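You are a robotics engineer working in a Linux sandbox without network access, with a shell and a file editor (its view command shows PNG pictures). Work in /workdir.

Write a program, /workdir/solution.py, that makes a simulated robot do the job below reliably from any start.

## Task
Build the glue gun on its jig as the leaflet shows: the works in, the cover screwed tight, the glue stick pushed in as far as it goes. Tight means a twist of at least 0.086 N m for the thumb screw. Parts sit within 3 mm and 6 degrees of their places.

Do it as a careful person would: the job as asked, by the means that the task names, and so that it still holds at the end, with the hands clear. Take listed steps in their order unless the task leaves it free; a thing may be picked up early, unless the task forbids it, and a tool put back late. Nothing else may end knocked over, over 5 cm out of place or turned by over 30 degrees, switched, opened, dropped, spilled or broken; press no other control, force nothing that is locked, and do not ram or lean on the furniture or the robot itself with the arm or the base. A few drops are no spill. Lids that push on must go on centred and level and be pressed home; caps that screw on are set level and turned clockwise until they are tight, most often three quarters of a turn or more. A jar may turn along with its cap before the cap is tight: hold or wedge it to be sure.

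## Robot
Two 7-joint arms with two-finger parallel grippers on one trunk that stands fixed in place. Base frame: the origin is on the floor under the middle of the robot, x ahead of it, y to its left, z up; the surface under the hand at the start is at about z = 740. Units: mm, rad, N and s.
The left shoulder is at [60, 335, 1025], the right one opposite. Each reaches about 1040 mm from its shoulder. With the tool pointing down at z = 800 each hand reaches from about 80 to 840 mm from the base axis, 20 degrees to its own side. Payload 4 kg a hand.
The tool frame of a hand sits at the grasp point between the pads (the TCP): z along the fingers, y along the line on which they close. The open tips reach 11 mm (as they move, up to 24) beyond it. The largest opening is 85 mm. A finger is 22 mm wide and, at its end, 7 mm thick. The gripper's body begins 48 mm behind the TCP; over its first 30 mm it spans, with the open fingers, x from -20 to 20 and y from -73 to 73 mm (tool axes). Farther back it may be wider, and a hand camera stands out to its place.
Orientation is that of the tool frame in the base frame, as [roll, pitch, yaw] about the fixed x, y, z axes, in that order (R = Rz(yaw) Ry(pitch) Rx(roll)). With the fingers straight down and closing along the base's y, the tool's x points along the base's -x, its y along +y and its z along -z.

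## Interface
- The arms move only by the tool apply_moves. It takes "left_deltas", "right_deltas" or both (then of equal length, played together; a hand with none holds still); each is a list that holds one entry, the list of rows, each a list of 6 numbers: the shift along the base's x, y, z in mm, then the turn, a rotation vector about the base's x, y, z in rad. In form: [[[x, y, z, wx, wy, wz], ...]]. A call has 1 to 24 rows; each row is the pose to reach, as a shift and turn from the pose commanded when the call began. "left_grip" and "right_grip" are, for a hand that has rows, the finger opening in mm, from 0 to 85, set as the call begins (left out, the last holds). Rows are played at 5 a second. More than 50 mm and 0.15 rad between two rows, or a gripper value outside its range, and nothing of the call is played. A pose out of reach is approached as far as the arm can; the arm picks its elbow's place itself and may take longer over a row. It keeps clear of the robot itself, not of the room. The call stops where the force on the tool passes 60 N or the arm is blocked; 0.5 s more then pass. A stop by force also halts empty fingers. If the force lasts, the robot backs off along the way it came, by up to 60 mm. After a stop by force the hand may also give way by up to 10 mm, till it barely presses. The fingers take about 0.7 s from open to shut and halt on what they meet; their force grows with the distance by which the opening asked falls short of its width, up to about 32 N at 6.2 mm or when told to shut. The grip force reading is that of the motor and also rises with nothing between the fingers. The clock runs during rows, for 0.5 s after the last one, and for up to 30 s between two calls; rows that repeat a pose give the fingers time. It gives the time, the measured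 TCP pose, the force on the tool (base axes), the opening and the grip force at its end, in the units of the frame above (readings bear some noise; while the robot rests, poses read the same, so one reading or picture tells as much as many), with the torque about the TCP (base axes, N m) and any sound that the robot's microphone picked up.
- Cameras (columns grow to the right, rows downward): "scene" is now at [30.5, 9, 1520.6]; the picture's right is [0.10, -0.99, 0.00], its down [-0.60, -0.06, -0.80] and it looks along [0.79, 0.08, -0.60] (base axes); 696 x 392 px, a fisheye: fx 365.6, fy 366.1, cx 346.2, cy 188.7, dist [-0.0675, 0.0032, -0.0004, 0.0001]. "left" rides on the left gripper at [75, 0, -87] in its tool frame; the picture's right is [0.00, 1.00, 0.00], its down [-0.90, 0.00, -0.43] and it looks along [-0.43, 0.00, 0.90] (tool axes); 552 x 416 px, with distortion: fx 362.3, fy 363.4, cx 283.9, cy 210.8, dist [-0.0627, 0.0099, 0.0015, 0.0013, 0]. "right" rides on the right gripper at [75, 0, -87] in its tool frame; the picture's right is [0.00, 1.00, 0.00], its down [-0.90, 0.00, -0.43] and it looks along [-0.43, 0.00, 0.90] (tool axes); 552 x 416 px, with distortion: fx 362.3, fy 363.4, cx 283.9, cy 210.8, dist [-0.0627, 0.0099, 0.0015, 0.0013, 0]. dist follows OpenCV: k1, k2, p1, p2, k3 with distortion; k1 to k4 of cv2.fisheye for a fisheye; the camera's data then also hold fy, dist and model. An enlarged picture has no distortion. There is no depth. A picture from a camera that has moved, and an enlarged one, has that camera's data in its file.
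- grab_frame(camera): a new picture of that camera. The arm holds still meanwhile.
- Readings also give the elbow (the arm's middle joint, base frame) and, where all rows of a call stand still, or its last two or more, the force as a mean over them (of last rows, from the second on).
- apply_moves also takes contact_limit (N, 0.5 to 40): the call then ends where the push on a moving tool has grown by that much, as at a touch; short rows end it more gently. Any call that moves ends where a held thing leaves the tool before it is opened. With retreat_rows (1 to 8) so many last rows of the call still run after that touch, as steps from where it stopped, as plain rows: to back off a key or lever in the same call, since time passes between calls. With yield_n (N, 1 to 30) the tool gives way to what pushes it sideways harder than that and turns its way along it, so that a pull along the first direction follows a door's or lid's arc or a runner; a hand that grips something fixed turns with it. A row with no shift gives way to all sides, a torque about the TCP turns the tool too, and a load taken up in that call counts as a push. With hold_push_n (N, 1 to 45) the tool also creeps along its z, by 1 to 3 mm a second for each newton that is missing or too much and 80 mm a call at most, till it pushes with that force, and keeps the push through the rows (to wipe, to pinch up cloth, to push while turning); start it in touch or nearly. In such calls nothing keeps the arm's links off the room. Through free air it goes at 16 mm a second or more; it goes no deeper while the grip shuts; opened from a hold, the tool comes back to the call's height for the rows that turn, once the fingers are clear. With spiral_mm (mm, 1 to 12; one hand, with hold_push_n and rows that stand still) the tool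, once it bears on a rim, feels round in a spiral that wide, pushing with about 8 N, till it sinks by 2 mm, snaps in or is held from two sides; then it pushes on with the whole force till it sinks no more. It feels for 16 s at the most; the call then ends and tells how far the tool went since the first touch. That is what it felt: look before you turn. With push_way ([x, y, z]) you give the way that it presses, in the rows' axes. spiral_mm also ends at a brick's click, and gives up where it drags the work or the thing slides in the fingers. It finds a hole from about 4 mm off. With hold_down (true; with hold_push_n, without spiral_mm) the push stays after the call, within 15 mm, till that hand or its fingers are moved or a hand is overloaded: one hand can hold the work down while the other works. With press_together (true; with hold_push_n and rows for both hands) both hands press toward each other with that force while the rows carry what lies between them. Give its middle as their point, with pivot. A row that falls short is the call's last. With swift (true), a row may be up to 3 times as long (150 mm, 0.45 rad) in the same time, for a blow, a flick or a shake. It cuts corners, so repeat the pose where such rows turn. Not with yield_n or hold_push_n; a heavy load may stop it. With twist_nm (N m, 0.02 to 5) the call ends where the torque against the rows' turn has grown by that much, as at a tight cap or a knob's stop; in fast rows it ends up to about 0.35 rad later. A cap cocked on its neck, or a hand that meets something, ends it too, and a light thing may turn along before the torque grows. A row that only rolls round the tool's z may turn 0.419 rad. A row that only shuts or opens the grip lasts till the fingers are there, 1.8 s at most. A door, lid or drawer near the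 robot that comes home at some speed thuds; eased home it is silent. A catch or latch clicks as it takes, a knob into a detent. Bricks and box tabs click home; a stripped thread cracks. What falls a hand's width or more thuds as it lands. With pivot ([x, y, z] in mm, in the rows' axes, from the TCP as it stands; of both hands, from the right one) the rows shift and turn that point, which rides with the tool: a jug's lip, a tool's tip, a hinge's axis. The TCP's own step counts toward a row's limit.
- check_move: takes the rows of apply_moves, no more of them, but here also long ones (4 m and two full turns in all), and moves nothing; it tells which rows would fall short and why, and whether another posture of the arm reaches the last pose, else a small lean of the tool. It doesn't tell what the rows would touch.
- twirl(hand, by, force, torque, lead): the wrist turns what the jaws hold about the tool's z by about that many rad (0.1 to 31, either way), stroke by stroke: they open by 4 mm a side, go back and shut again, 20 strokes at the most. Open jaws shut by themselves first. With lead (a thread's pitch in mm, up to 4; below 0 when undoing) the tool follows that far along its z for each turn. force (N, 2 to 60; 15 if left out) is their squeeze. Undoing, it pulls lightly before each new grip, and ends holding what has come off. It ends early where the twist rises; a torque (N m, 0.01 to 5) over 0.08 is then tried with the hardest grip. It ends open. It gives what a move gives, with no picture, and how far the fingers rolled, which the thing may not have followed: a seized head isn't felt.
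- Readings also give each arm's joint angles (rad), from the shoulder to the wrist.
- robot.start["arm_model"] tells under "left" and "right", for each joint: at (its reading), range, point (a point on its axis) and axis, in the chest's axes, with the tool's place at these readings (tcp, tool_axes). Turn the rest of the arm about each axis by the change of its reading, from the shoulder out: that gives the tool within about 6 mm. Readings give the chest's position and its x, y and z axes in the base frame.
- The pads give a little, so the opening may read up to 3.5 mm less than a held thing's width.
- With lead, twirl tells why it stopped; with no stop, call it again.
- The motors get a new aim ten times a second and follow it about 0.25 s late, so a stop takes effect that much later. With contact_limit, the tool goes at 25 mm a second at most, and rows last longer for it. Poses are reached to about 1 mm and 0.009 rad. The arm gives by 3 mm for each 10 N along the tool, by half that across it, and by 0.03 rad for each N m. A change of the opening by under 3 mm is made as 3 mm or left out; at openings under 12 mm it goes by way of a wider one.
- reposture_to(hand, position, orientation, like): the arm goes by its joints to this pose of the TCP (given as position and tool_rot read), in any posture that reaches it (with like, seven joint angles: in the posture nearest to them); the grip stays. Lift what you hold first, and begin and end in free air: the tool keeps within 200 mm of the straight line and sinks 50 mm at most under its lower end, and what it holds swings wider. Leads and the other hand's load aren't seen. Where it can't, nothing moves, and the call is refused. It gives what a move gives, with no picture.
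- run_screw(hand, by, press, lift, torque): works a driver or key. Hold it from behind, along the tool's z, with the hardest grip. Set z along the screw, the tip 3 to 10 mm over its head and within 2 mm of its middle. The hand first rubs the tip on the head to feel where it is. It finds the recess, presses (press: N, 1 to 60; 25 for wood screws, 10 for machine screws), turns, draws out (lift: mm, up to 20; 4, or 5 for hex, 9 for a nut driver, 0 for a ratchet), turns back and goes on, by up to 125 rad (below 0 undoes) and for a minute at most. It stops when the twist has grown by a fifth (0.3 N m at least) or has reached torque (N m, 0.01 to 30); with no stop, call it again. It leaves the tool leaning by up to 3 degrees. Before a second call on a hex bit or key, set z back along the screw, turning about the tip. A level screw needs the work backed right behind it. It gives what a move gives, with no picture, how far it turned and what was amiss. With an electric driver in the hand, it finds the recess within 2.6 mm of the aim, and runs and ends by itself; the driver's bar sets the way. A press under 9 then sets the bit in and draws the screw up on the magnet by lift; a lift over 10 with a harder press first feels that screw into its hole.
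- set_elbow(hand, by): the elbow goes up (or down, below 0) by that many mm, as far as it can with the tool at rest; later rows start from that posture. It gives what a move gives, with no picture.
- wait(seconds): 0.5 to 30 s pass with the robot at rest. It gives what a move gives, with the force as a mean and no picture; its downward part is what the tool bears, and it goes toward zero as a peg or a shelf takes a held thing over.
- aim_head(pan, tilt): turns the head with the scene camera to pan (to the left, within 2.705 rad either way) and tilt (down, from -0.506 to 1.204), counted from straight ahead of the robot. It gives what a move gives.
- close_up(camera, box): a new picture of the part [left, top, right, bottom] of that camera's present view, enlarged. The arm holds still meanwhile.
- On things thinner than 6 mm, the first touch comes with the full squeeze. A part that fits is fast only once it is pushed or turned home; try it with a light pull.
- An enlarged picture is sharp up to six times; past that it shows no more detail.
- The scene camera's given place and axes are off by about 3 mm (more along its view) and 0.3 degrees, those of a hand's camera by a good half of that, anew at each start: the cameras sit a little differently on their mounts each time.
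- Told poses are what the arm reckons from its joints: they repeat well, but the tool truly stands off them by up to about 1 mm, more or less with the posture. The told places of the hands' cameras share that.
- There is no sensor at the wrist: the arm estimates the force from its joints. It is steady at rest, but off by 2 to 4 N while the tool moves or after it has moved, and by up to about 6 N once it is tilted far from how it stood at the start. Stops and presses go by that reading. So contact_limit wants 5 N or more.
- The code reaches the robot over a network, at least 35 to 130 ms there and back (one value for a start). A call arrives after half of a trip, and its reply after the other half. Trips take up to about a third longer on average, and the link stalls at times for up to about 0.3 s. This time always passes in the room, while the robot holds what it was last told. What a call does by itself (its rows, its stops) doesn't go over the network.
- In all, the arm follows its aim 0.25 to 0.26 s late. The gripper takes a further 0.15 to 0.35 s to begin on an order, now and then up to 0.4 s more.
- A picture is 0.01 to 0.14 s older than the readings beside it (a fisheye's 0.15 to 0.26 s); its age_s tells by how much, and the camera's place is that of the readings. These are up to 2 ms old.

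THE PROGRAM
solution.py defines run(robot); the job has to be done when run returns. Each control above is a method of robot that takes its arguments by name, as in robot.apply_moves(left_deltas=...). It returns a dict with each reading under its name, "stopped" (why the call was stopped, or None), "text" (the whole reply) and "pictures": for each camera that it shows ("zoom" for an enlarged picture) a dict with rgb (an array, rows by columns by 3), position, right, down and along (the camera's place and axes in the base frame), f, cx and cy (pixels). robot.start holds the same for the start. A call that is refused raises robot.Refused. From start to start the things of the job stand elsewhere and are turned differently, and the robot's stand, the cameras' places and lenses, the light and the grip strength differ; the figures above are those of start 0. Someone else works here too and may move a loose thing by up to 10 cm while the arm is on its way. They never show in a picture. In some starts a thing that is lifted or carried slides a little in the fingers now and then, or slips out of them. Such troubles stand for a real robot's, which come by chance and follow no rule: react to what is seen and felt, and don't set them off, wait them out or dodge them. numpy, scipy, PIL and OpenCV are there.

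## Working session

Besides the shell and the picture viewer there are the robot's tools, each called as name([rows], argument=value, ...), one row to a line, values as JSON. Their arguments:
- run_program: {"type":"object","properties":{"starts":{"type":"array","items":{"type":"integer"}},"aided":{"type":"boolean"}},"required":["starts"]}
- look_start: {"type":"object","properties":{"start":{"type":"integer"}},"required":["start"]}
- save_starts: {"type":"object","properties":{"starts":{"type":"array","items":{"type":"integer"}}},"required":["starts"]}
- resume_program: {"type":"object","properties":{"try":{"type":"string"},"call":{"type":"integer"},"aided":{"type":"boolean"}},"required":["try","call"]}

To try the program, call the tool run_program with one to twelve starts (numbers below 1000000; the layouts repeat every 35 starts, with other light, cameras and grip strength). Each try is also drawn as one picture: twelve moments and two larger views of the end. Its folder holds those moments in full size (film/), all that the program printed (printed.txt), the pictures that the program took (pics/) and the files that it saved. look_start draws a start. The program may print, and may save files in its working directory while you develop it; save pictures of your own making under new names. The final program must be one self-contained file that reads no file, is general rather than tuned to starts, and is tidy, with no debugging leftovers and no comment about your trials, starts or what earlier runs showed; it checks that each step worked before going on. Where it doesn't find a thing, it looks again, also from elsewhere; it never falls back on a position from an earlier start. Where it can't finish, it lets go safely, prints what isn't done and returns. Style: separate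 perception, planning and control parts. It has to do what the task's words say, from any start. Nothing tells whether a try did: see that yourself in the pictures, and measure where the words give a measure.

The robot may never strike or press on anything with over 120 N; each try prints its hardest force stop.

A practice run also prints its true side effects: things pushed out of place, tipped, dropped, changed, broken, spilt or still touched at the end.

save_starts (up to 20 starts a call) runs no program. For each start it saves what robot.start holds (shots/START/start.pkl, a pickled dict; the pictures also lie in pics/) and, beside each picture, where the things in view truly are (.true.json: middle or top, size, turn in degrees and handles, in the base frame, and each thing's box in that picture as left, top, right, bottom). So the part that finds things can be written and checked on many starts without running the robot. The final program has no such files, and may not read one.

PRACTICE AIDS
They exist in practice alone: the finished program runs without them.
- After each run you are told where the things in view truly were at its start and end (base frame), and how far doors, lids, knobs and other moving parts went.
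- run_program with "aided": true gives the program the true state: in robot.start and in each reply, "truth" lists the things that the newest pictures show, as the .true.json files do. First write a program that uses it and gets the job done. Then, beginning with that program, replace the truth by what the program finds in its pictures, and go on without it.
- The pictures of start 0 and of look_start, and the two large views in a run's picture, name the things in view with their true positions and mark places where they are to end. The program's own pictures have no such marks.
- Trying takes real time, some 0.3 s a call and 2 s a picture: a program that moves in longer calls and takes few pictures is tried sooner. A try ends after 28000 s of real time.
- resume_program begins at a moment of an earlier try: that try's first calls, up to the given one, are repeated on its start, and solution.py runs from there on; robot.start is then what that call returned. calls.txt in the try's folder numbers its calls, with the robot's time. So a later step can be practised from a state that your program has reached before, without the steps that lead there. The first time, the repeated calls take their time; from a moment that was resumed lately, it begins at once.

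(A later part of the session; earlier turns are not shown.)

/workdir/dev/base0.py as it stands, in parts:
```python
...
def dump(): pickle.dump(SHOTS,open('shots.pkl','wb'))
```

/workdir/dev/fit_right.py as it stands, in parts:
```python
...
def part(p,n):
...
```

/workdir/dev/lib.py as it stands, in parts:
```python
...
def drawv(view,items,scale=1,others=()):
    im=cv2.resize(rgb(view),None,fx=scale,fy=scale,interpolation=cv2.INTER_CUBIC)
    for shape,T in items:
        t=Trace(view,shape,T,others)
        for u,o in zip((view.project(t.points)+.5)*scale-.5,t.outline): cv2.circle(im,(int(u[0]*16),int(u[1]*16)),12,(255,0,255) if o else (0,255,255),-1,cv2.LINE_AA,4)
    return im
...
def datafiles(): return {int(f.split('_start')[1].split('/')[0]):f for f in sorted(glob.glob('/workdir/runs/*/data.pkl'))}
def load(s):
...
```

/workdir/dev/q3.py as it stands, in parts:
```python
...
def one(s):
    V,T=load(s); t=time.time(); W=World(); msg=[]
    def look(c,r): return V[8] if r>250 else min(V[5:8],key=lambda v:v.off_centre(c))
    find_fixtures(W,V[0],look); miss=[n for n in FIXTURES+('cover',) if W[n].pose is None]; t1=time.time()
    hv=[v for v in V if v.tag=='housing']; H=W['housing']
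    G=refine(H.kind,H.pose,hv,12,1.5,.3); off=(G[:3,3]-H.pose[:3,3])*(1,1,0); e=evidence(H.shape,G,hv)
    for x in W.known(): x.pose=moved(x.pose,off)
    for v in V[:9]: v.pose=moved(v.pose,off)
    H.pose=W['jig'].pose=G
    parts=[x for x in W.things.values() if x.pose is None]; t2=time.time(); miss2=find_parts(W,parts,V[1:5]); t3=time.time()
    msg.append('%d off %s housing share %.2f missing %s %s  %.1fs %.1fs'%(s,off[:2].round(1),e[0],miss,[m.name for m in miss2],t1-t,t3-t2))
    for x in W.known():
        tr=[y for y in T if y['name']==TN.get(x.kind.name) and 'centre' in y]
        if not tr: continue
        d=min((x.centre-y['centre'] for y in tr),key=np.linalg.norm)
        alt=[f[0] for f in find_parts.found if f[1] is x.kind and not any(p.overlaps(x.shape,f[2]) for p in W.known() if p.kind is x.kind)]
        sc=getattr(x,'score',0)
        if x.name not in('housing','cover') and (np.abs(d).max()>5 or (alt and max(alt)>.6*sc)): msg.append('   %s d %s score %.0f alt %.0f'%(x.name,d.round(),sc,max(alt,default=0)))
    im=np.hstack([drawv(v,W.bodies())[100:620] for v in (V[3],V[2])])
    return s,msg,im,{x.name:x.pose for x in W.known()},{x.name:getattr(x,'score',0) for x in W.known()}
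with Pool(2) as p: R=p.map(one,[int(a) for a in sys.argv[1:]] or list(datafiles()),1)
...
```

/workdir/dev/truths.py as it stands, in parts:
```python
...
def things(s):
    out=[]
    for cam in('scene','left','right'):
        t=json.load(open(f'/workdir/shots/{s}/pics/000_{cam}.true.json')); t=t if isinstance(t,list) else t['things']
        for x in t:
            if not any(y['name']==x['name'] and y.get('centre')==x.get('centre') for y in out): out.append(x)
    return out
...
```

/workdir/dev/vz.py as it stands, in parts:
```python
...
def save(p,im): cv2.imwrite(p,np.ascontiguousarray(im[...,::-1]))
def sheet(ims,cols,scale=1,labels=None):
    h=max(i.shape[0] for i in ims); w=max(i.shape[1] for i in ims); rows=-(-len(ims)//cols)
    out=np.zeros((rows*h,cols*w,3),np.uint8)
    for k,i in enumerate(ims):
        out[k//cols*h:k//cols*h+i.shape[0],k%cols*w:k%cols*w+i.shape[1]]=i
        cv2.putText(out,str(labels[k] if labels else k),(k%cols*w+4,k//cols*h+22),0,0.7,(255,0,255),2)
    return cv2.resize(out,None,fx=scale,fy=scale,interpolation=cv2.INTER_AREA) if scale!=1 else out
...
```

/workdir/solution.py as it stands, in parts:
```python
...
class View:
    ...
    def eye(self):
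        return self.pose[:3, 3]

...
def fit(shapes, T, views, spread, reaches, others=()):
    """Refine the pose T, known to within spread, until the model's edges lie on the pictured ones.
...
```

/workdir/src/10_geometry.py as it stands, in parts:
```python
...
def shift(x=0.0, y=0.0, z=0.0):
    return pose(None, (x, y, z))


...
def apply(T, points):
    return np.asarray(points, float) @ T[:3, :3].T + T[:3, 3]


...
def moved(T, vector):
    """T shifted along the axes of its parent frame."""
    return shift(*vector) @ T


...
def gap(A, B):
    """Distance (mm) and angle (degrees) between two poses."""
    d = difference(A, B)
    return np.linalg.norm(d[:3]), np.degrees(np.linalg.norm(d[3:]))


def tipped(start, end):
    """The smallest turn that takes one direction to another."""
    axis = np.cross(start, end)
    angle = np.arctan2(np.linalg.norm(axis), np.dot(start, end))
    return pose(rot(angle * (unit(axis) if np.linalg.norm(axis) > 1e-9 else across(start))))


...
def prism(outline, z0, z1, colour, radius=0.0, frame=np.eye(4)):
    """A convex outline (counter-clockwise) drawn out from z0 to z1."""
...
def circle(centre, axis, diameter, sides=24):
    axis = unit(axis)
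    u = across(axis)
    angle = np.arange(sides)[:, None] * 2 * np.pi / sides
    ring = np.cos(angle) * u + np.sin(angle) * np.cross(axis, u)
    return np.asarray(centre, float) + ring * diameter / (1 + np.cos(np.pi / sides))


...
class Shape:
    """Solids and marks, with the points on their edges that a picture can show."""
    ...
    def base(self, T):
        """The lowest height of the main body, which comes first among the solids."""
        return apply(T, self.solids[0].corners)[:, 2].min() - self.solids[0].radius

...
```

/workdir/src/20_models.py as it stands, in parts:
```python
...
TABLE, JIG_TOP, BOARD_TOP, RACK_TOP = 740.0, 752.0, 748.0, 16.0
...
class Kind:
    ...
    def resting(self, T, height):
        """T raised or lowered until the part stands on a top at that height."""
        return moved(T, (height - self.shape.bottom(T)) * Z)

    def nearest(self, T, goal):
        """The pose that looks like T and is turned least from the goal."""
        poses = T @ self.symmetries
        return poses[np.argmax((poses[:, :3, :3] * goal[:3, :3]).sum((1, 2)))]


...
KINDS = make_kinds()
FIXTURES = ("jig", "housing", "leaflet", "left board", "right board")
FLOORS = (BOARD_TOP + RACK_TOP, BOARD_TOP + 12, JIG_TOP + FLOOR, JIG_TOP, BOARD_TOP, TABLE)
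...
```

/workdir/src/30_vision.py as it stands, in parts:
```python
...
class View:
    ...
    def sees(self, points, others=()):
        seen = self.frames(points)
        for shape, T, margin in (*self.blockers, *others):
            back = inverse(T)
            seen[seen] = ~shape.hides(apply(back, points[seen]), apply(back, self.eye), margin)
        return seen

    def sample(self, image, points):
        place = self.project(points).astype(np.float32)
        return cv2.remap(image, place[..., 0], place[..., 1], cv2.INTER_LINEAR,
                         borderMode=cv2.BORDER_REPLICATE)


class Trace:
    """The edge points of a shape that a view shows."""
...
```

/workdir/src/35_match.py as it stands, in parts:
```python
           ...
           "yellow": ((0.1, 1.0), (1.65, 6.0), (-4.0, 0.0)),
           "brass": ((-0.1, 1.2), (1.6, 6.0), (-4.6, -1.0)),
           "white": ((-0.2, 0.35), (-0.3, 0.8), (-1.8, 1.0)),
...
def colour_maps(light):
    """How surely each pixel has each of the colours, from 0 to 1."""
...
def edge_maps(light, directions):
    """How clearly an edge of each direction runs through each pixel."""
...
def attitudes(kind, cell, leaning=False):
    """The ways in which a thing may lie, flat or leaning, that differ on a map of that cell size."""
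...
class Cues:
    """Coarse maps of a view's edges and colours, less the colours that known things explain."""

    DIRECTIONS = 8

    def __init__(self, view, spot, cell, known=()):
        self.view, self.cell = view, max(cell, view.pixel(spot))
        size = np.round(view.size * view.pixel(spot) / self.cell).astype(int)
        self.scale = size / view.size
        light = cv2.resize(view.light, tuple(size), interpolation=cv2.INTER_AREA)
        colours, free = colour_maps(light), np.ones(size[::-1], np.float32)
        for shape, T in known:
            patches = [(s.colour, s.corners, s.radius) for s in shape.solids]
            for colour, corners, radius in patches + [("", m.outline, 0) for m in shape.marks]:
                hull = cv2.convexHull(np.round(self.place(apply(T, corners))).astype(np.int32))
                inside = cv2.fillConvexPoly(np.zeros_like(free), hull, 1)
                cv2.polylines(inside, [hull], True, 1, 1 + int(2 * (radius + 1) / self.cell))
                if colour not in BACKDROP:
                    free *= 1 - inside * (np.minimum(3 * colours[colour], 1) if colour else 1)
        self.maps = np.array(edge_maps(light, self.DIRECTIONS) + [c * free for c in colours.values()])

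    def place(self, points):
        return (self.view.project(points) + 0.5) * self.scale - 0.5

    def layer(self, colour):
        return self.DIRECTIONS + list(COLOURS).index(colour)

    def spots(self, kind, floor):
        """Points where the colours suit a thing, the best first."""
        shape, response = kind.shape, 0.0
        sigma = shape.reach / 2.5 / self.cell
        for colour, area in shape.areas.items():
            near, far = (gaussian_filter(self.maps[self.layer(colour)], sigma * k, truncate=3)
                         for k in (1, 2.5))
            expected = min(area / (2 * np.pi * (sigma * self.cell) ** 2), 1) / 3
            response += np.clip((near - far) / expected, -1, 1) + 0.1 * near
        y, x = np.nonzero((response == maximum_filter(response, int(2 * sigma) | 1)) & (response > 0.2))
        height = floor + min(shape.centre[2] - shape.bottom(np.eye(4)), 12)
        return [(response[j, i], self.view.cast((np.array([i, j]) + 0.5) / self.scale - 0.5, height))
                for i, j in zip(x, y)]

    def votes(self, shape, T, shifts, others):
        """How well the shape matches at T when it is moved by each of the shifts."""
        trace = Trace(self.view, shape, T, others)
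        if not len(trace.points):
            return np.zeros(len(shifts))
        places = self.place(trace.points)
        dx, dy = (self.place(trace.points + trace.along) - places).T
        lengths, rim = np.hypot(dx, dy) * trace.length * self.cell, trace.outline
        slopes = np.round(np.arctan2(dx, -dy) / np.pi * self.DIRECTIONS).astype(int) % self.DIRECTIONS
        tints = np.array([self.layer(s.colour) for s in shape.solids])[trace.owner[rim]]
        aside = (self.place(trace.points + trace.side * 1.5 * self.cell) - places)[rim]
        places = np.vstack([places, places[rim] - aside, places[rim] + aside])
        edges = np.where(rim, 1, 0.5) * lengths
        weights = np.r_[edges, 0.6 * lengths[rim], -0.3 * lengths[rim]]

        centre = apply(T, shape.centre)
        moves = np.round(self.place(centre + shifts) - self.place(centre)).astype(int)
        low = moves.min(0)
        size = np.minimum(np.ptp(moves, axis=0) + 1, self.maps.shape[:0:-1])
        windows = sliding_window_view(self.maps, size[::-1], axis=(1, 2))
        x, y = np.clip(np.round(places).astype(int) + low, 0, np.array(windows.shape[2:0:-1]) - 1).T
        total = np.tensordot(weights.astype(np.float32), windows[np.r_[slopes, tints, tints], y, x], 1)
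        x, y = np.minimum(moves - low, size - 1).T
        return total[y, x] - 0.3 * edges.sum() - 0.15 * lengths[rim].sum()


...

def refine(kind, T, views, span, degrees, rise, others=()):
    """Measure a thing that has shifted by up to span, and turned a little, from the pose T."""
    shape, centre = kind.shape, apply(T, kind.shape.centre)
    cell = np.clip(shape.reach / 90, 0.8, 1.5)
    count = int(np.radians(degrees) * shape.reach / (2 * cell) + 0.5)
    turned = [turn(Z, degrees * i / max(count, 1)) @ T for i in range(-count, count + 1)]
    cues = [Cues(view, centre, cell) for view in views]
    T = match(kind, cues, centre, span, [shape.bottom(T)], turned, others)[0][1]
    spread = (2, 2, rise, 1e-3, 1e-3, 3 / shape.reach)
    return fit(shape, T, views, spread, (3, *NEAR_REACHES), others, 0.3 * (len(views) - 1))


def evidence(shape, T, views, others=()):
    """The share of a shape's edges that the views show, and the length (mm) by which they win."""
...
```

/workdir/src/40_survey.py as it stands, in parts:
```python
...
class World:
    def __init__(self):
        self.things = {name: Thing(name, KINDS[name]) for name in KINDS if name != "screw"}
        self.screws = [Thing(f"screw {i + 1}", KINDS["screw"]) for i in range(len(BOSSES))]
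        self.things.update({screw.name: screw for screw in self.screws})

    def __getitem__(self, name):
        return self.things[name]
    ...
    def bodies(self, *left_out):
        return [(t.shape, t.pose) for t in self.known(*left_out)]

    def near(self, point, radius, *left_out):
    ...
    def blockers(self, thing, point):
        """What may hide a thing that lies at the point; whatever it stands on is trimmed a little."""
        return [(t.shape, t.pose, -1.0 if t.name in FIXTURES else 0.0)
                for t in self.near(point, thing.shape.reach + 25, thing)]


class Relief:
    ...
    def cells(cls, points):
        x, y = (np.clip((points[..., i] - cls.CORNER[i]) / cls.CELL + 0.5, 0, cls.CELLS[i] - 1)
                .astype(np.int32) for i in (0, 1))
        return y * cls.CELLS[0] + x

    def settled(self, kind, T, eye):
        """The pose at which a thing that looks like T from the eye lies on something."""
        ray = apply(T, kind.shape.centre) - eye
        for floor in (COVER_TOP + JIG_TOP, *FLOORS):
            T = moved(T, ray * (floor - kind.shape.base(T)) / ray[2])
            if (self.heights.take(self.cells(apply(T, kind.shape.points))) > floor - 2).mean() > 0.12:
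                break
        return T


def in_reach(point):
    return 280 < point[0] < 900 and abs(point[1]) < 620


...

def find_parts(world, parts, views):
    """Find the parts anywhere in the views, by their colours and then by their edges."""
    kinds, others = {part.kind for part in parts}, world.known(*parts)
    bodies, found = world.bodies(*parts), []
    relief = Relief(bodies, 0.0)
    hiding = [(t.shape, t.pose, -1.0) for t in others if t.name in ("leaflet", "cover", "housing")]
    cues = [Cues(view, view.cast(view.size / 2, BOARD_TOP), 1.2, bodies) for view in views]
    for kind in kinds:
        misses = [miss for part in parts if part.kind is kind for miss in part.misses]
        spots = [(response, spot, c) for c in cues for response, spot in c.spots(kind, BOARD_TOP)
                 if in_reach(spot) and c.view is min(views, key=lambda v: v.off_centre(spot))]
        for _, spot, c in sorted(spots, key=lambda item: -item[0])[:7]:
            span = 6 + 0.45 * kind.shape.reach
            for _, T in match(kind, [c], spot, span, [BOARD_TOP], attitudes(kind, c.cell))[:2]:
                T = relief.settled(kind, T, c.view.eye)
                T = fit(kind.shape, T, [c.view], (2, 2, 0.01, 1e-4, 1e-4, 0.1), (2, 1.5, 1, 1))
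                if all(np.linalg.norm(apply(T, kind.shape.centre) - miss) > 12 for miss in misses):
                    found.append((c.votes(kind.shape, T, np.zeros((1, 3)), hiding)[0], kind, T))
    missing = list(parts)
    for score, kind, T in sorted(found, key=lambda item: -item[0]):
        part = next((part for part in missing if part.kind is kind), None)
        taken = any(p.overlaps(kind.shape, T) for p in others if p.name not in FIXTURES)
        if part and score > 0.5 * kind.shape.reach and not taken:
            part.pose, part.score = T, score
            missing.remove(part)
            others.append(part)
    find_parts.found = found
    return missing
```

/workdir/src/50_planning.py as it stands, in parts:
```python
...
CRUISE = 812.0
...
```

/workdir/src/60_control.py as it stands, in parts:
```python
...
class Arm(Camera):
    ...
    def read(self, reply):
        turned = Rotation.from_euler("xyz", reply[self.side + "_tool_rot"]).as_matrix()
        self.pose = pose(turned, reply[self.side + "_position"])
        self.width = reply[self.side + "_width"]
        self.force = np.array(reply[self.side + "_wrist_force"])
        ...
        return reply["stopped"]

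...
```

View /workdir/tmp/a.png

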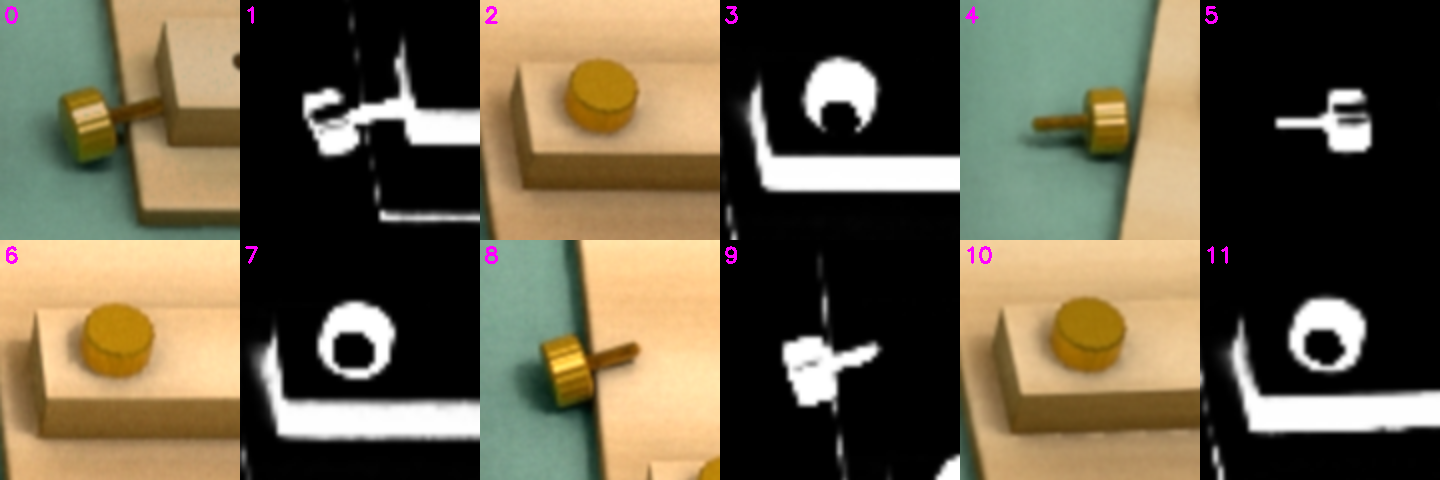

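```bash
cd /workdir && python - <<'E'
p='/workdir/src/35_match.py'; s=open(p).read()
s=s.replace('''[("", m.outline, 0) for m in shape.marks]''','''[("black", m.outline, 0) for m in shape.marks]''')
s=s.replace('''free *= 1 - inside * (np.minimum(3 * colours[colour], 1) if colour else 1)''','''free *= 1 - inside * np.minimum(4 * colours[colour], 1)''')
s=s.replace('"brass": ((-0.1, 1.2), (1.6, 6.0), (-4.6, -1.0))','"brass": ((-0.1, 1.2), (2.2, 6.0), (-4.6, -1.0))')
open(p,'w').write(s)
p='/workdir/src/40_survey.py'; s=open(p).read()
s=s.replace("key=lambda item: -item[0])[:7]:","key=lambda item: -item[0])[:4 + 3 * len(wanted)]:")
s=s.replace("        misses = [miss for part in parts if part.kind is kind for miss in part.misses]\n","        wanted = [part for part in parts if part.kind is kind]\n        misses = [miss for part in wanted for miss in part.misses]\n")
s=s.replace("span = 6 + 0.45 * kind.shape.reach","span = 8 + 0.5 * kind.shape.reach")
s=s.replace('''        self.things.update({screw.name: screw for screw in self.screws})
''','''        self.things.update({screw.name: screw for screw in self.screws})
        self.clutter = []
''')
s=s.replace('''        return [(t.shape, t.pose) for t in self.known(*left_out)]
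''','''        return [(t.shape, t.pose) for t in self.known(*left_out)] + self.clutter
''')
s=s.replace('''def find_parts(''','''def find_clutter(world, wide):
    """Mounds that stand for the large things on the table that are no part of the job."""
    cell, mounds = 5.0, []
    points = np.stack(np.meshgrid(np.arange(330, 950, cell), np.arange(-700, 700, cell), TABLE), -1)[:, :, 0]
    covered = colour_maps(wide.sample(wide.light, points))["table"] < 0.3
    known = [(t.shape, t.pose, 8.0) for t in world.known()]
    covered &= wide.sees(points.reshape(-1, 3), known).reshape(covered.shape)
    depth = cell * cv2.distanceTransform(covered.astype(np.uint8), cv2.DIST_L2, 5)
    for least, rim, height in ((35, 35, 50), (45, 20, 125)):
        count, labels = cv2.connectedComponents((depth > least).astype(np.uint8))
        for k in range(1, count):
            grown = (points[labels == k][:, None] + circle((0, 0, 0), Z, 2 * rim, 8)).reshape(-1, 3)[:, :2]
            mound = prism(grown[ConvexHull(grown).vertices], TABLE, TABLE + height, "table")
            mounds.append((Shape([mound], (), 1000), np.eye(4)))
    return mounds


def find_parts(''')
s=s.replace("if in_reach(spot) and c.view is","if in_reach(spot) and relief.under(spot) < CRUISE - 25 and c.view is")
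s=s.replace('''    def settled(self, kind, T, eye):''','''    def under(self, points):
        return self.heights.take(self.cells(points))

    def settled(self, kind, T, eye):''')
s=s.replace("(self.heights.take(self.cells(apply(T, kind.shape.points))) > floor - 2)","(self.under(apply(T, kind.shape.points)) > floor - 2)")
open(p,'w').write(s)
p='/workdir/dev/q3.py'; s=open(p).read()
s=s.replace("    parts=[x for","    W.clutter=find_clutter(W,V[0]); parts=[x for")
s=s.replace("im=np.hstack([drawv(v,W.bodies())[100:620] for v in (V[3],V[2])])","im=drawv(V[0],[(Shape(a.solids,(),4),b) if a.reach>50 else (a,b) for a,b in W.bodies()],2)[350:850]")
s=s.replace("(np.abs(d).max()>5 or (alt and max(alt)>.6*sc))","(np.abs(d).max()>7 or (alt and max(alt)>.7*sc))")
s=s.replace("{x.name:x.pose for x in W.known()}","dict({x.name:x.pose for x in W.known()},clutter=W.clutter)")
open(p,'w').write(s)
E
OMP_NUM_THREADS=1 timeout 550 python dev/q3.py 2>&1 | tail -70
```

```text
0 off [ 0.8 -2.8] housing share 0.67 missing [] []  3.1s 7.7s
   carriage d [ 3.  1. -0.] score 40 alt 38
   pilot light d [3. 1. 0.] score 40 alt 38
   stick d [ -2. -16.   1.] score 196 alt 55
   screw 3 d [-6.  3.  7.] score 43 alt 24
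15 off [-8.9 -6.8] housing share 0.76 missing [] []  3.5s 7.9s
   stick d [ 37. 369. -19.] score 88 alt 68
19 off [ 1.8 -2.3] housing share 0.54 missing [] []  3.6s 7.8s
36 off [-2.4 -2.5] housing share 0.75 missing [] []  3.5s 7.8s
39 off [3.4 2.6] housing share 0.78 missing [] []  3.4s 8.0s
   pilot light d [ 1. -1.  0.] score 44 alt 31
   stick d [-1. -9.  1.] score 232 alt 141
40 off [ 7.9 -0.5] housing share 0.77 missing [] []  3.3s 7.8s
   carriage d [ 0. -2.  0.] score 60 alt 54
   pilot light d [-0. -3.  0.] score 37 alt 30
   cell d [-8. -4. 12.] score 136 alt 39
   stick d [ -1. -22.   1.] score 200 alt 75
42 off [-6.5  2.1] housing share 0.76 missing [] []  3.4s 7.5s
43 off [1.4 2.4] housing share 0.71 missing [] []  3.7s 7.6s
   carriage d [-0. -1. -0.] score 61 alt 44
   trigger d [-2. -1.  3.] score 46 alt 34
   stick d [ 17.  28. -11.] score 148 alt 54
44 off [-3.5 -3. ] housing share 0.66 missing [] []  3.1s 7.6s
48 off [ 2.8 -0.5] housing share 0.69 missing [] []  3.5s 7.9s
   stick d [ -1. -17.   1.] score 210 alt 84
49 off [-6.3  3.2] housing share 0.80 missing [] []  3.9s 8.1s
   stick d [ 13. -29. -11.] score 168 alt 130
57 off [3.9 2. ] housing share 0.78 missing [] []  4.0s 8.1s
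sleeve [86, 96, 101, 95, 96, 106, 94, 100, 85, 86, 96, 92]
heater [95, 98, 114, 113, 91, 81, 89, 100, 121, 116, 128, 103]
guide [88, 91, 81, 73, 99, 91, 86, 78, 90, 84, 98, 78]
carriage [40, 60, 55, 71, 51, 59, 62, 61, 61, 63, 68, 63]
pilot light [40, 47, 50, 38, 43, 36, 39, 50, 42, 46, 42, 41]
switch [98, 79, 75, 90, 85, 79, 76, 88, 74, 89, 83, 78]
trigger [139, 70, 66, 159, 124, 124, 150, 46, 137, 157, 139, 138]
charging module [87, 71, 44, 82, 87, 77, 87, 71, 87, 80, 77, 81]
cell [165, 168, 177, 163, 143, 136, 175, 172, 164, 164, 180, 166]
stick [195, 87, 219, 208, 232, 199, 224, 147, 248, 210, 167, 221]
screw 1 [59, 73, 80, 74, 74, 71, 69, 69, 70, 73, 72, 71]
screw 2 [52, 59, 52, 52, 53, 61, 52, 59, 59, 59, 50, 51]
screw 3 [43, 52, 52, 52, 51, 50, 50, 48, 53, 51, 44, 50]
```

View /workdir/tmp/a.png

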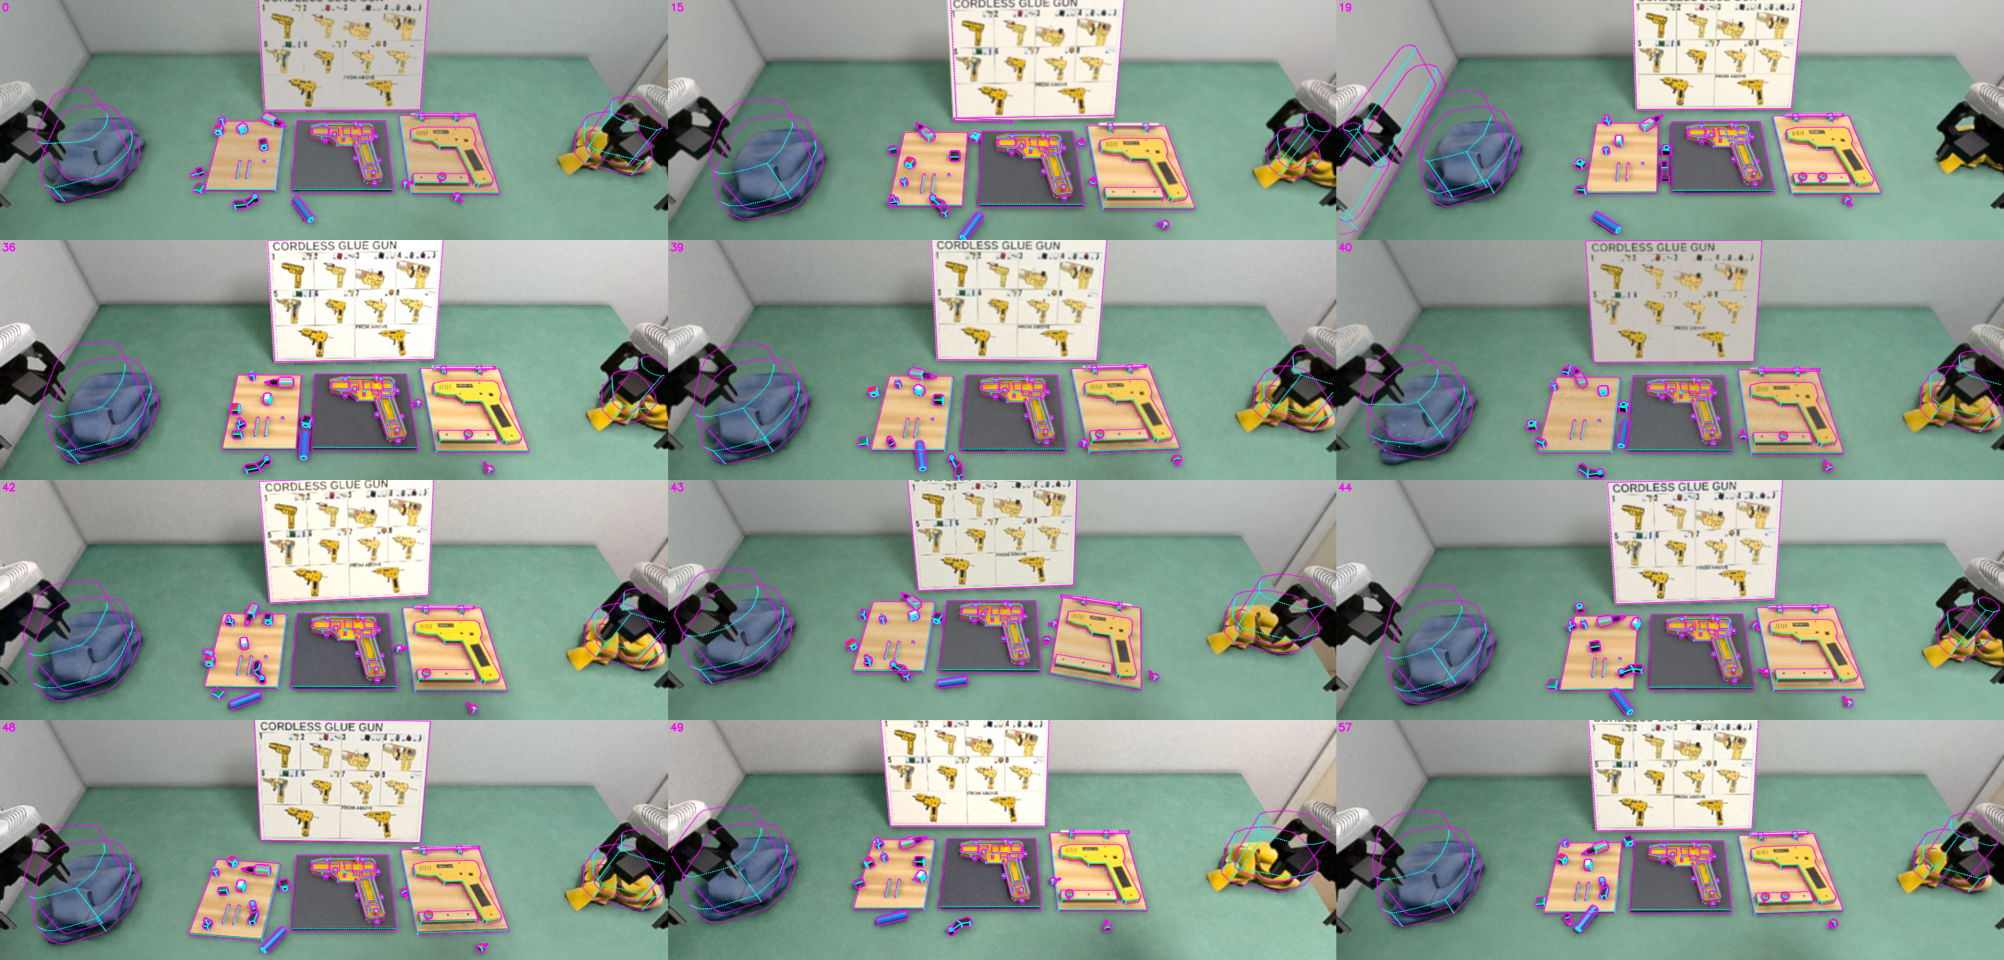

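```bash
cd /workdir && python - <<'E'
p='/workdir/src/35_match.py'; s=open(p).read()
a=s.index("    def votes(self"); b=s.index("def refine(")
s=s[:a]+'''    def moves(self, point, shifts):
        """By how many cells the shifts move a point."""
        return np.round(self.place(point + shifts) - self.place(point)).astype(int)

    def votes(self, shape, T, others=(), low=(0, 0), size=(1, 1)):
        """How well the shape at T matches, for a window of moves that begins at low."""
        trace = Trace(self.view, shape, T, others)
        places = self.place(trace.points)
        dx, dy = (self.place(trace.points + trace.along) - places).T
        lengths, rim = np.hypot(dx, dy) * trace.length * self.cell, trace.outline
        slopes = np.round(np.arctan2(dx, -dy) / np.pi * self.DIRECTIONS).astype(int) % self.DIRECTIONS
        tints = np.array([self.layer(s.colour) for s in shape.solids])[trace.owner[rim]]
        aside = (self.place(trace.points + trace.side * 1.5 * self.cell) - places)[rim]
        places = np.vstack([places, places[rim] - aside, places[rim] + aside])
        edges = np.where(rim, 1, 0.5) * lengths
        weights = np.r_[edges, 0.6 * lengths[rim], -0.3 * lengths[rim]].astype(np.float32)
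        windows = sliding_window_view(self.maps, tuple(size[::-1]), axis=(1, 2))
        corners = np.round(places).astype(int) + low + self.BORDER
        x, y = np.clip(corners, 0, np.array(windows.shape[2:0:-1]) - 1).T
        total = np.tensordot(weights, windows[np.r_[slopes, tints, tints], y, x], 1)
        return total - 0.3 * edges.sum() - 0.15 * lengths[rim].sum()


def match(kind, cues, spot, span, floors, turned, others=()):
    """Scored poses of a thing within span of a spot, its lowest point at one of the floors."""
    shape, cell, floor = kind.shape, cues[0].cell, np.mean(floors)
    ticks = np.arange(-span, span + cell / 2, cell)
    shifts = np.stack(np.meshgrid(ticks, ticks, np.subtract(floors, floor)), -1).reshape(-1, 3)
    windows = []
    for moves in (c.moves(spot, shifts) for c in cues):
        low, size = moves.min(0), np.ptp(moves, axis=0) + 1
        windows.append((low, size, (moves - low) @ (1, size[0])))
    found, best = [], []
    for T in turned:
        T = kind.resting(moved(T, spot - apply(T, shape.centre)), floor)
        votes = sum(c.votes(shape, T, others, low, size).take(index)
                    for c, (low, size, index) in zip(cues, windows))
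        found.append((votes.max(), moved(T, shifts[votes.argmax()])))
    for score, T in sorted(found, key=lambda item: -item[0]):
        if len(best) < 4 and all(gap(kind.nearest(T, other), other)[1] > 25 for _, other in best):
            best.append((score, T))
    return best


'''+s[b:]
s=s.replace("    DIRECTIONS = 8\n","    DIRECTIONS, BORDER = 8, 40\n")
s=s.replace('''        self.maps = np.array(edge_maps(light, self.DIRECTIONS) + [c * free for c in colours.values()])
''','''        self.colours = {name: colour * free for name, colour in colours.items()}
        self.maps = np.pad(edge_maps(light, self.DIRECTIONS) + list(self.colours.values()),
                           ((0, 0), (self.BORDER,) * 2, (self.BORDER,) * 2))
''')
s=s.replace("gaussian_filter(self.maps[self.layer(colour)], sigma * k, truncate=3)","gaussian_filter(self.colours[colour], sigma * k, truncate=3)")
open(p,'w').write(s)
p='/workdir/src/40_survey.py'; s=open(p).read()
s=s.replace("c.votes(kind.shape, T, np.zeros((1, 3)), hiding)[0]","c.votes(kind.shape, T, hiding).item()")
s+='''

def colour_share(shape, T, cues, others):
    """The share of a shape's outline that has its colour on the inside."""
    shares = []
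    for c in cues:
        trace = Trace(c.view, shape, T, others)
        inside = np.round(c.place(trace.points - 1.5 * trace.side)).astype(int) + c.BORDER
        tints = np.array([c.layer(s.colour) for s in shape.solids])[trace.owner]
        shares.extend(c.maps[tints, inside[:, 1], inside[:, 0]][trace.outline])
    return np.mean(shares) if shares else 0.0


def measure_part(world, part, views):
    """Measure a part that lies near its last pose, however it is turned; returns whether it does."""
    kind, shape, spot = part.kind, part.shape, part.centre
    others, known = world.blockers(part, spot), [(t.shape, t.pose) for t in world.near(spot, 70, part)
                                                 if t.placed or t.name in FIXTURES]
    span, bottom, results = 13 + shape.reach / 5, shape.bottom(part.pose), []

    def refit(T, spread):
        T = fit(shape, T, views, spread, FAR_REACHES if shape.reach > 25 else NEAR_REACHES, others, 0.4)
        return *evidence(shape, T, views, others), T

    for leaning in (False, True):
        cell = np.clip(shape.reach / 24, 0.8, 2.0) * (1.5 if leaning else 1)
        cues = [Cues(view, spot, cell, known) for view in views]
        floors = np.arange(max(TABLE - 2, bottom - 0.8 * span), bottom + 0.8 * span, cell)
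        found = match(kind, cues, spot, span, floors, attitudes(kind, cell, leaning), () if leaning else others)
        results += [refit(T, (3, 3, 3, 0.15, 0.15, 0.15)) for _, T in found]
        share, length, T = max(results, key=lambda result: result[1])
        if share > 0.6 or shape.reach > 60:
            break
        spot, span, bottom = apply(found[0][1], shape.centre), 9, shape.bottom(found[0][1])
    flat = lying_flat(kind, T)
    if flat is not None:
        settled = refit(flat, (1, 1, 0.1, 0.002, 0.002, 0.05))
        if settled[1] > 0.85 * length:
            T = settled[2]
    part.quality = share, colour_share(shape, T, cues, others), length, leaning, flat is not None and T is settled[2]
    there = share > 0.4 and part.quality[1] > 0.25
    if there:
        part.pose = T
    return there


def lying_flat(kind, T):
    """The pose near T in which the part lies flat on one of the floors, if there is one."""
    ups = np.array([(T @ S)[:3, :3] @ rest[2, :3] for S in kind.symmetries for rest in kind.rests])
    up, centre = ups[ups[:, 2].argmax()], apply(T, kind.shape.centre)
    T = shift(*centre) @ tipped(up, Z) @ shift(*-centre) @ T
    drop = min(np.subtract(FLOORS, kind.shape.base(T)), key=abs)
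    return moved(T, drop * Z) if up[2] > np.cos(np.radians(5)) and abs(drop) < 3 else None


def remeasure_around(world, part, views):
    """Correct the poses of the loose things near a part from views of it."""
    for thing in world.near(part.centre, part.shape.reach + 30, part):
        if not thing.placed and thing.name not in ("jig", "housing", "leaflet"):
            others = world.blockers(thing, part.centre)
            T = fit(thing.shape, thing.pose, views, (2, 2, 0.5, 0.002, 0.002, 2 / thing.shape.reach),
                    FAR_REACHES, others, 0.4)
            share, length = evidence(thing.shape, T, views, others)
            if share > 0.45 and length > max(15, evidence(thing.shape, thing.pose, views, others)[1]):
                thing.pose = T
'''
open(p,'w').write(s)
E
cat > dev/q4.py <<'E'
exec(open('/workdir/dev/lib.py').read())
from multiprocessing import Pool
cv2.setNumThreads(1)
WS=pickle.load(open('/workdir/data/worlds.pkl','rb'))
def one(s):
    V,T=load(s); W=World(); msg=[]; Q=[]; ims=[]
    for n,P in WS[s].items():
        if n=='clutter': W.clutter=P
        else: W[n].pose=P
    near=[v for v in V if v.tag in KINDS and v.tag!='housing']
    for a,b in zip(near[::2],near[1::2]):
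        x=min([x for x in W.known() if x.kind.name==a.tag],key=lambda x:np.linalg.norm(x.centre-a.centre)); t=time.time()
        if np.linalg.norm(x.centre-a.centre)>60: continue
        ok=measure_part(W,x,[a,b]); t1=time.time(); before={y.name:y.pose for y in W.known()}; remeasure_around(W,x,[a,b]); d=x.centre-a.centre; Q.append((a.tag,*x.quality,t1-t,time.time()-t1))
        mv={y.name:gap(y.pose,before[y.name])[0].round(1) for y in W.known() if gap(y.pose,before[y.name])[0]>3.5}
        if not ok or x.quality[0]<.5 or x.quality[1]<.45 or np.abs(d).max()>2 or mv:
            msg.append('%d %s ok %d share %.2f col %.2f sum %.0f lean %d flat %d'%(s,x.name,ok,*x.quality)+' d %s %.1fs %s'%(d.round(1),t1-t,mv or '')); im=drawv(a,[(y.shape,y.pose) for y in W.near(a.centre,80)]); ims.append((im,'%d %s'%(s,x.name)))
    return s,msg,Q,ims,dict({x.name:x.pose for x in W.known()},clutter=W.clutter)
with Pool(2) as p: R=p.map(one,[int(a) for a in sys.argv[1:]] or list(datafiles()),1)
for r in R: print(*r[1],sep='\n') if r[1] else 0
for n in KINDS:
    q=np.array([x[1:] for r in R for x in r[2] if x[0]==n],float)
    if len(q): print(n,'share',np.percentile(q[:,0],(0,50)),'colour',np.percentile(q[:,1],(0,50)),'lean %.2f flat %.2f t %.1f %.1f'%tuple(q[:,3:].mean(0)))
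pickle.dump({r[0]:r[4] for r in R},open('/workdir/data/worlds2.pkl','wb'))
ims=sum([r[3] for r in R],[])[:20]; vz.save('/workdir/tmp/a.png',vz.sheet([i for i,_ in ims],5,.65,[l for _,l in ims]))
E
OMP_NUM_THREADS=1 timeout 570 python dev/q4.py 2>&1 | tail -70
```

```text
multiprocessing.pool.RemoteTraceback: 
"""
Traceback (most recent call last):
  File "/workdir/dev/q4.py", line 12, in one
    x=min([x for x in W.known() if x.kind.name==a.tag],key=lambda x:np.linalg.norm(x.centre-a.centre)); t=time.time()
  File "/workdir/dev/q4.py", line 12, in <lambda>
    x=min([x for x in W.known() if x.kind.name==a.tag],key=lambda x:np.linalg.norm(x.centre-a.centre)); t=time.time()
                                                                                   ~~~~~~~~^~~~~~~~~
TypeError: unsupported operand type(s) for -: 'float' and 'NoneType'
"""

The above exception was the direct cause of the following exception:

Traceback (most recent call last):
  File "/workdir/dev/q4.py", line 19, in <module>
    with Pool(2) as p: R=p.map(one,[int(a) for a in sys.argv[1:]] or list(datafiles()),1)
                         ~~~~~^^^^^^^^^^^^^^^^^^^^^^^^^^^^^^^^^^^^^^^^^^^^^^^^^^^^^^^^^^^
TypeError: unsupported operand type(s) for -: 'float' and 'NoneType'
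```

```bash
cd /workdir && sed -i "s/^    for a,b in zip(near\[::2\],near\[1::2\]):$/    for a,b in zip(near[::2],near[1::2]):\n        if a.centre is None: continue/" dev/q4.py && OMP_NUM_THREADS=1 timeout 570 python dev/q4.py 2>&1 | tail -70
```

```text
multiprocessing.pool.RemoteTraceback: 
"""
Traceback (most recent call last):
  File "/workdir/dev/q4.py", line 15, in one
    ok=measure_part(W,x,[a,b]); t1=time.time(); before={y.name:y.pose for y in W.known()}; remeasure_around(W,x,[a,b]); d=x.centre-a.centre; Q.append((a.tag,*x.quality,t1-t,time.time()-t1))
  File "/workdir/src/40_survey.py", line 196, in measure_part
    found = match(kind, cues, spot, span, floors, attitudes(kind, cell, leaning), () if leaning else others)
  File "/workdir/src/35_match.py", line 148, in match
    votes = sum(c.votes(shape, T, others, low, size).take(index)
  File "/workdir/src/35_match.py", line 148, in <genexpr>
    votes = sum(c.votes(shape, T, others, low, size).take(index)
                ~~~~~~~^^^^^^^^^^^^^^^^^^^^^^^^^^^^^
  File "/workdir/src/35_match.py", line 129, in votes
    windows = sliding_window_view(self.maps, tuple(size[::-1]), axis=(1, 2))
ValueError: window shape cannot be larger than input array shape
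"""

The above exception was the direct cause of the following exception:

Traceback (most recent call last):
  File "/workdir/dev/q4.py", line 20, in <module>
    with Pool(2) as p: R=p.map(one,[int(a) for a in sys.argv[1:]] or list(datafiles()),1)
                         ~~~~~^^^^^^^^^^^^^^^^^^^^^^^^^^^^^^^^^^^^^^^^^^^^^^^^^^^^^^^^^^^
ValueError: window shape cannot be larger than input array shape
```

```bash
cd /workdir && python - <<'E'
p='/workdir/src/35_match.py'; s=open(p).read()
s=s.replace("        return np.round(self.place(point + shifts) - self.place(point)).astype(int)","        moves = np.round(self.place(point + shifts) - self.place(point))\n        return moves.clip(-self.BORDER, self.BORDER).astype(int)")
open(p,'w').write(s)
E
OMP_NUM_THREADS=1 timeout 570 python dev/q4.py 2>&1 | tail -70
```

```text
19 heater ok 1 share 0.78 col 0.90 sum 78 lean 0 flat 0 d [  0.5  -5.9 -10.2] 0.3s 
19 guide ok 1 share 0.62 col 0.73 sum 42 lean 0 flat 0 d [ 2.  -1.1  3.8] 0.3s 
19 screw 3 ok 1 share 0.63 col 1.00 sum 21 lean 0 flat 0 d [ 3.9 -2.3  7.4] 0.3s 
19 cover ok 1 share 0.50 col 0.76 sum 228 lean 0 flat 0 d [-3.1  2.5  4.2] 1.1s 
36 switch ok 1 share 0.69 col 0.79 sum 39 lean 0 flat 0 d [-0.1 -2.2 -5.6] 0.4s 
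36 pilot light ok 1 share 0.63 col 0.58 sum 33 lean 0 flat 1 d [ 1.8 -1.2  4.4] 0.2s 
36 heater ok 1 share 0.64 col 0.63 sum 74 lean 0 flat 0 d [-3.4 -2.8  5.6] 0.3s 
36 cell ok 1 share 0.50 col 0.80 sum 73 lean 1 flat 0 d [ 3.  -2.6  4.3] 0.7s 
36 guide ok 1 share 0.54 col 0.82 sum 32 lean 1 flat 0 d [-2.2 -0.1  3.1] 1.4s 
36 screw 3 ok 1 share 0.65 col 1.00 sum 23 lean 0 flat 0 d [-5.5 -1.1  8.1] 0.2s 
36 stick ok 1 share 0.54 col 0.78 sum 77 lean 0 flat 0 d [  1.8 -14.6  18.7] 0.3s 
39 pilot light ok 1 share 0.59 col 0.41 sum 29 lean 1 flat 0 d [ 3.5 -4.   8.1] 1.5s 
39 switch ok 1 share 0.80 col 0.85 sum 39 lean 0 flat 1 d [-3.7 -2.5 -8. ] 0.3s 
39 screw 3 ok 1 share 0.61 col 1.00 sum 19 lean 0 flat 0 d [ 1.6 -0.8  4.6] 0.2s 
39 stick ok 1 share 0.66 col 0.88 sum 193 lean 0 flat 1 d [ 1.5 -9.   0.5] 0.5s 
40 pilot light ok 1 share 0.72 col 0.62 sum 42 lean 0 flat 1 d [-1.3 -0.9  4.4] 0.2s 
40 charging module ok 1 share 0.72 col 0.60 sum 39 lean 0 flat 0 d [ 6.6 -4.6 14.3] 0.2s 
40 cell ok 1 share 0.50 col 0.39 sum 43 lean 1 flat 0 d [  5.1 -14.2  23.3] 0.5s 
40 screw 3 ok 1 share 0.61 col 0.45 sum 20 lean 0 flat 0 d [ 0.2 -5.   7.4] 0.2s 
40 stick ok 1 share 0.72 col 0.83 sum 230 lean 0 flat 0 d [  0.3 -13.2  -0.1] 0.4s 
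42 switch ok 1 share 0.72 col 0.86 sum 56 lean 0 flat 1 d [ 0.6 -2.   4. ] 0.4s 
42 heater ok 1 share 0.55 col 0.58 sum 51 lean 1 flat 0 d [-1.8 -3.8  6.6] 1.8s 
42 trigger ok 1 share 0.52 col 0.36 sum 45 lean 1 flat 0 d [-3.8 -1.4 -5.3] 5.1s 
42 screw 3 ok 1 share 0.54 col 0.87 sum 21 lean 1 flat 0 d [-3.6 -1.1  5.1] 0.7s 
42 screw 2 ok 1 share 0.61 col 0.99 sum 20 lean 0 flat 0 d [-0.5 -5.8  8.1] 0.2s 
42 stick ok 1 share 0.78 col 0.82 sum 255 lean 0 flat 0 d [0.4 1.6 2.1] 0.5s 
42 cover ok 1 share 0.41 col 0.74 sum 92 lean 0 flat 0 d [-2.3  3.7 -3.8] 0.9s 
43 charging module ok 1 share 0.60 col 1.00 sum 32 lean 0 flat 0 d [-6.3 -2.3  9.5] 0.2s 
43 pilot light ok 1 share 0.74 col 0.65 sum 44 lean 0 flat 0 d [-3.6  0.7 -5.6] 0.2s 
43 heater ok 1 share 0.69 col 0.83 sum 76 lean 0 flat 0 d [ 0.1 -1.  -5.4] 0.4s 
43 trigger ok 1 share 0.49 col 0.80 sum 46 lean 1 flat 0 d [0.7 0.2 1.4] 5.0s 
43 carriage ok 1 share 0.69 col 0.68 sum 81 lean 0 flat 1 d [-0.1  0.2 -0. ] 0.3s {'heater': np.float64(4.6)}
43 guide ok 1 share 0.58 col 0.70 sum 36 lean 1 flat 1 d [-7.7  2.  12. ] 1.3s 
44 charging module ok 1 share 0.57 col 0.67 sum 28 lean 1 flat 1 d [ 4.6 -3.1 12. ] 1.2s 
44 sleeve ok 1 share 0.75 col 1.00 sum 88 lean 0 flat 0 d [-0.4  0.7 -2.3] 0.3s 
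44 pilot light ok 1 share 0.74 col 0.63 sum 31 lean 0 flat 0 d [-2.3  0.8 -4.8] 0.2s {'heater': np.float64(4.3)}
44 heater ok 1 share 0.77 col 0.63 sum 91 lean 0 flat 0 d [-1.  -0.  -1.1] 0.3s {'pilot light': np.float64(3.9)}
44 trigger ok 1 share 0.47 col 0.70 sum 42 lean 1 flat 0 d [-3.5 -1.7  3.5] 5.1s 
48 pilot light ok 1 share 0.58 col 0.41 sum 25 lean 1 flat 1 d [ 3.  -4.9  9.3] 1.5s 
48 charging module ok 1 share 0.57 col 0.31 sum 43 lean 1 flat 1 d [ 0.  -1.6 -0. ] 1.4s 
48 heater ok 1 share 0.72 col 0.67 sum 81 lean 0 flat 0 d [-1.2 -3.2  4. ] 0.4s 
48 screw 2 ok 1 share 0.69 col 0.90 sum 33 lean 0 flat 0 d [-0.1 -1.9 -2.4] 0.2s 
48 screw 3 ok 1 share 0.53 col 1.00 sum 15 lean 1 flat 0 d [ 4.3 -3.3 10.4] 0.6s 
48 stick ok 1 share 0.73 col 0.87 sum 230 lean 0 flat 0 d [  1.  -14.2  -0.5] 0.4s 
48 cover ok 1 share 0.43 col 0.82 sum 129 lean 0 flat 0 d [ 1.6  3.6 -1.2] 0.9s 
49 pilot light ok 1 share 0.59 col 0.53 sum 25 lean 1 flat 1 d [-3.6 -5.4 12.4] 1.5s 
49 heater ok 1 share 0.76 col 0.58 sum 146 lean 0 flat 0 d [ 0.2  2.2 -2.5] 0.4s 
49 screw 2 ok 1 share 0.60 col 1.00 sum 19 lean 0 flat 0 d [ 3.7 -0.   7. ] 0.2s 
49 stick ok 0 share 0.00 col 0.00 sum 0 lean 0 flat 0 d [ 12.8 -29.4 -11.5] 0.3s 
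57 charging module ok 1 share 0.60 col 0.81 sum 28 lean 0 flat 0 d [ 7.3 -5.9 13.1] 0.2s 
57 pilot light ok 1 share 0.74 col 0.58 sum 32 lean 0 flat 1 d [-2.8 -0.7 -7.6] 0.2s 
57 sleeve ok 1 share 0.60 col 0.93 sum 41 lean 0 flat 1 d [ 1.4 -1.7  4. ] 0.3s 
57 switch ok 1 share 0.69 col 1.00 sum 50 lean 0 flat 1 d [ 0.8  0.6 -0. ] 0.4s {'cell': np.float64(3.9)}
57 heater ok 1 share 0.66 col 0.64 sum 79 lean 0 flat 0 d [ 2.4 -0.7  4.1] 0.4s 
57 trigger ok 1 share 0.68 col 0.88 sum 97 lean 0 flat 0 d [ 2.2 -0.2  1.2] 0.8s 
57 screw 2 ok 1 share 0.49 col 0.91 sum 3 lean 1 flat 0 d [  4.8  -0.7 -10.3] 0.6s 
57 stick ok 1 share 0.62 col 0.93 sum 176 lean 0 flat 1 d [-0.2 -0.9 -2.6] 0.5s 
57 cover ok 1 share 0.51 col 0.76 sum 252 lean 0 flat 0 d [-3.   2.2  3. ] 1.1s 
sleeve share [0.59  0.726] colour [0.931 0.998] lean 0.08 flat 0.75 t 0.4 0.1
heater share [0.55  0.704] colour [0.519 0.639] lean 0.17 flat 0.00 t 0.6 0.1
guide share [0.538 0.668] colour [0.667 0.797] lean 0.17 flat 0.58 t 0.5 0.1
carriage share [0.681 0.774] colour [0.579 0.678] lean 0.00 flat 0.92 t 0.3 0.1
pilot light share [0.577 0.63 ] colour [0.408 0.601] lean 0.25 flat 0.58 t 0.6 0.1
switch share [0.686 0.717] colour [0.795 0.862] lean 0.00 flat 0.83 t 0.4 0.1
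trigger share [0.471 0.602] colour [0.364 0.818] lean 0.50 flat 0.17 t 2.9 0.1
charging module share [0.487 0.687] colour [0.307 0.886] lean 0.33 flat 0.58 t 0.6 0.1
cell share [0.503 0.754] colour [0.392 0.932] lean 0.33 flat 0.33 t 0.3 0.1
cover share [0.38  0.566] colour [0.413 0.822] lean 0.00 flat 0.40 t 1.0 0.2
screw share [0.427 0.667] colour [0.448 0.919] lean 0.19 flat 0.31 t 0.3 0.1
stick share [0.   0.67] colour [0.    0.878] lean 0.00 flat 0.27 t 0.4 0.2
```

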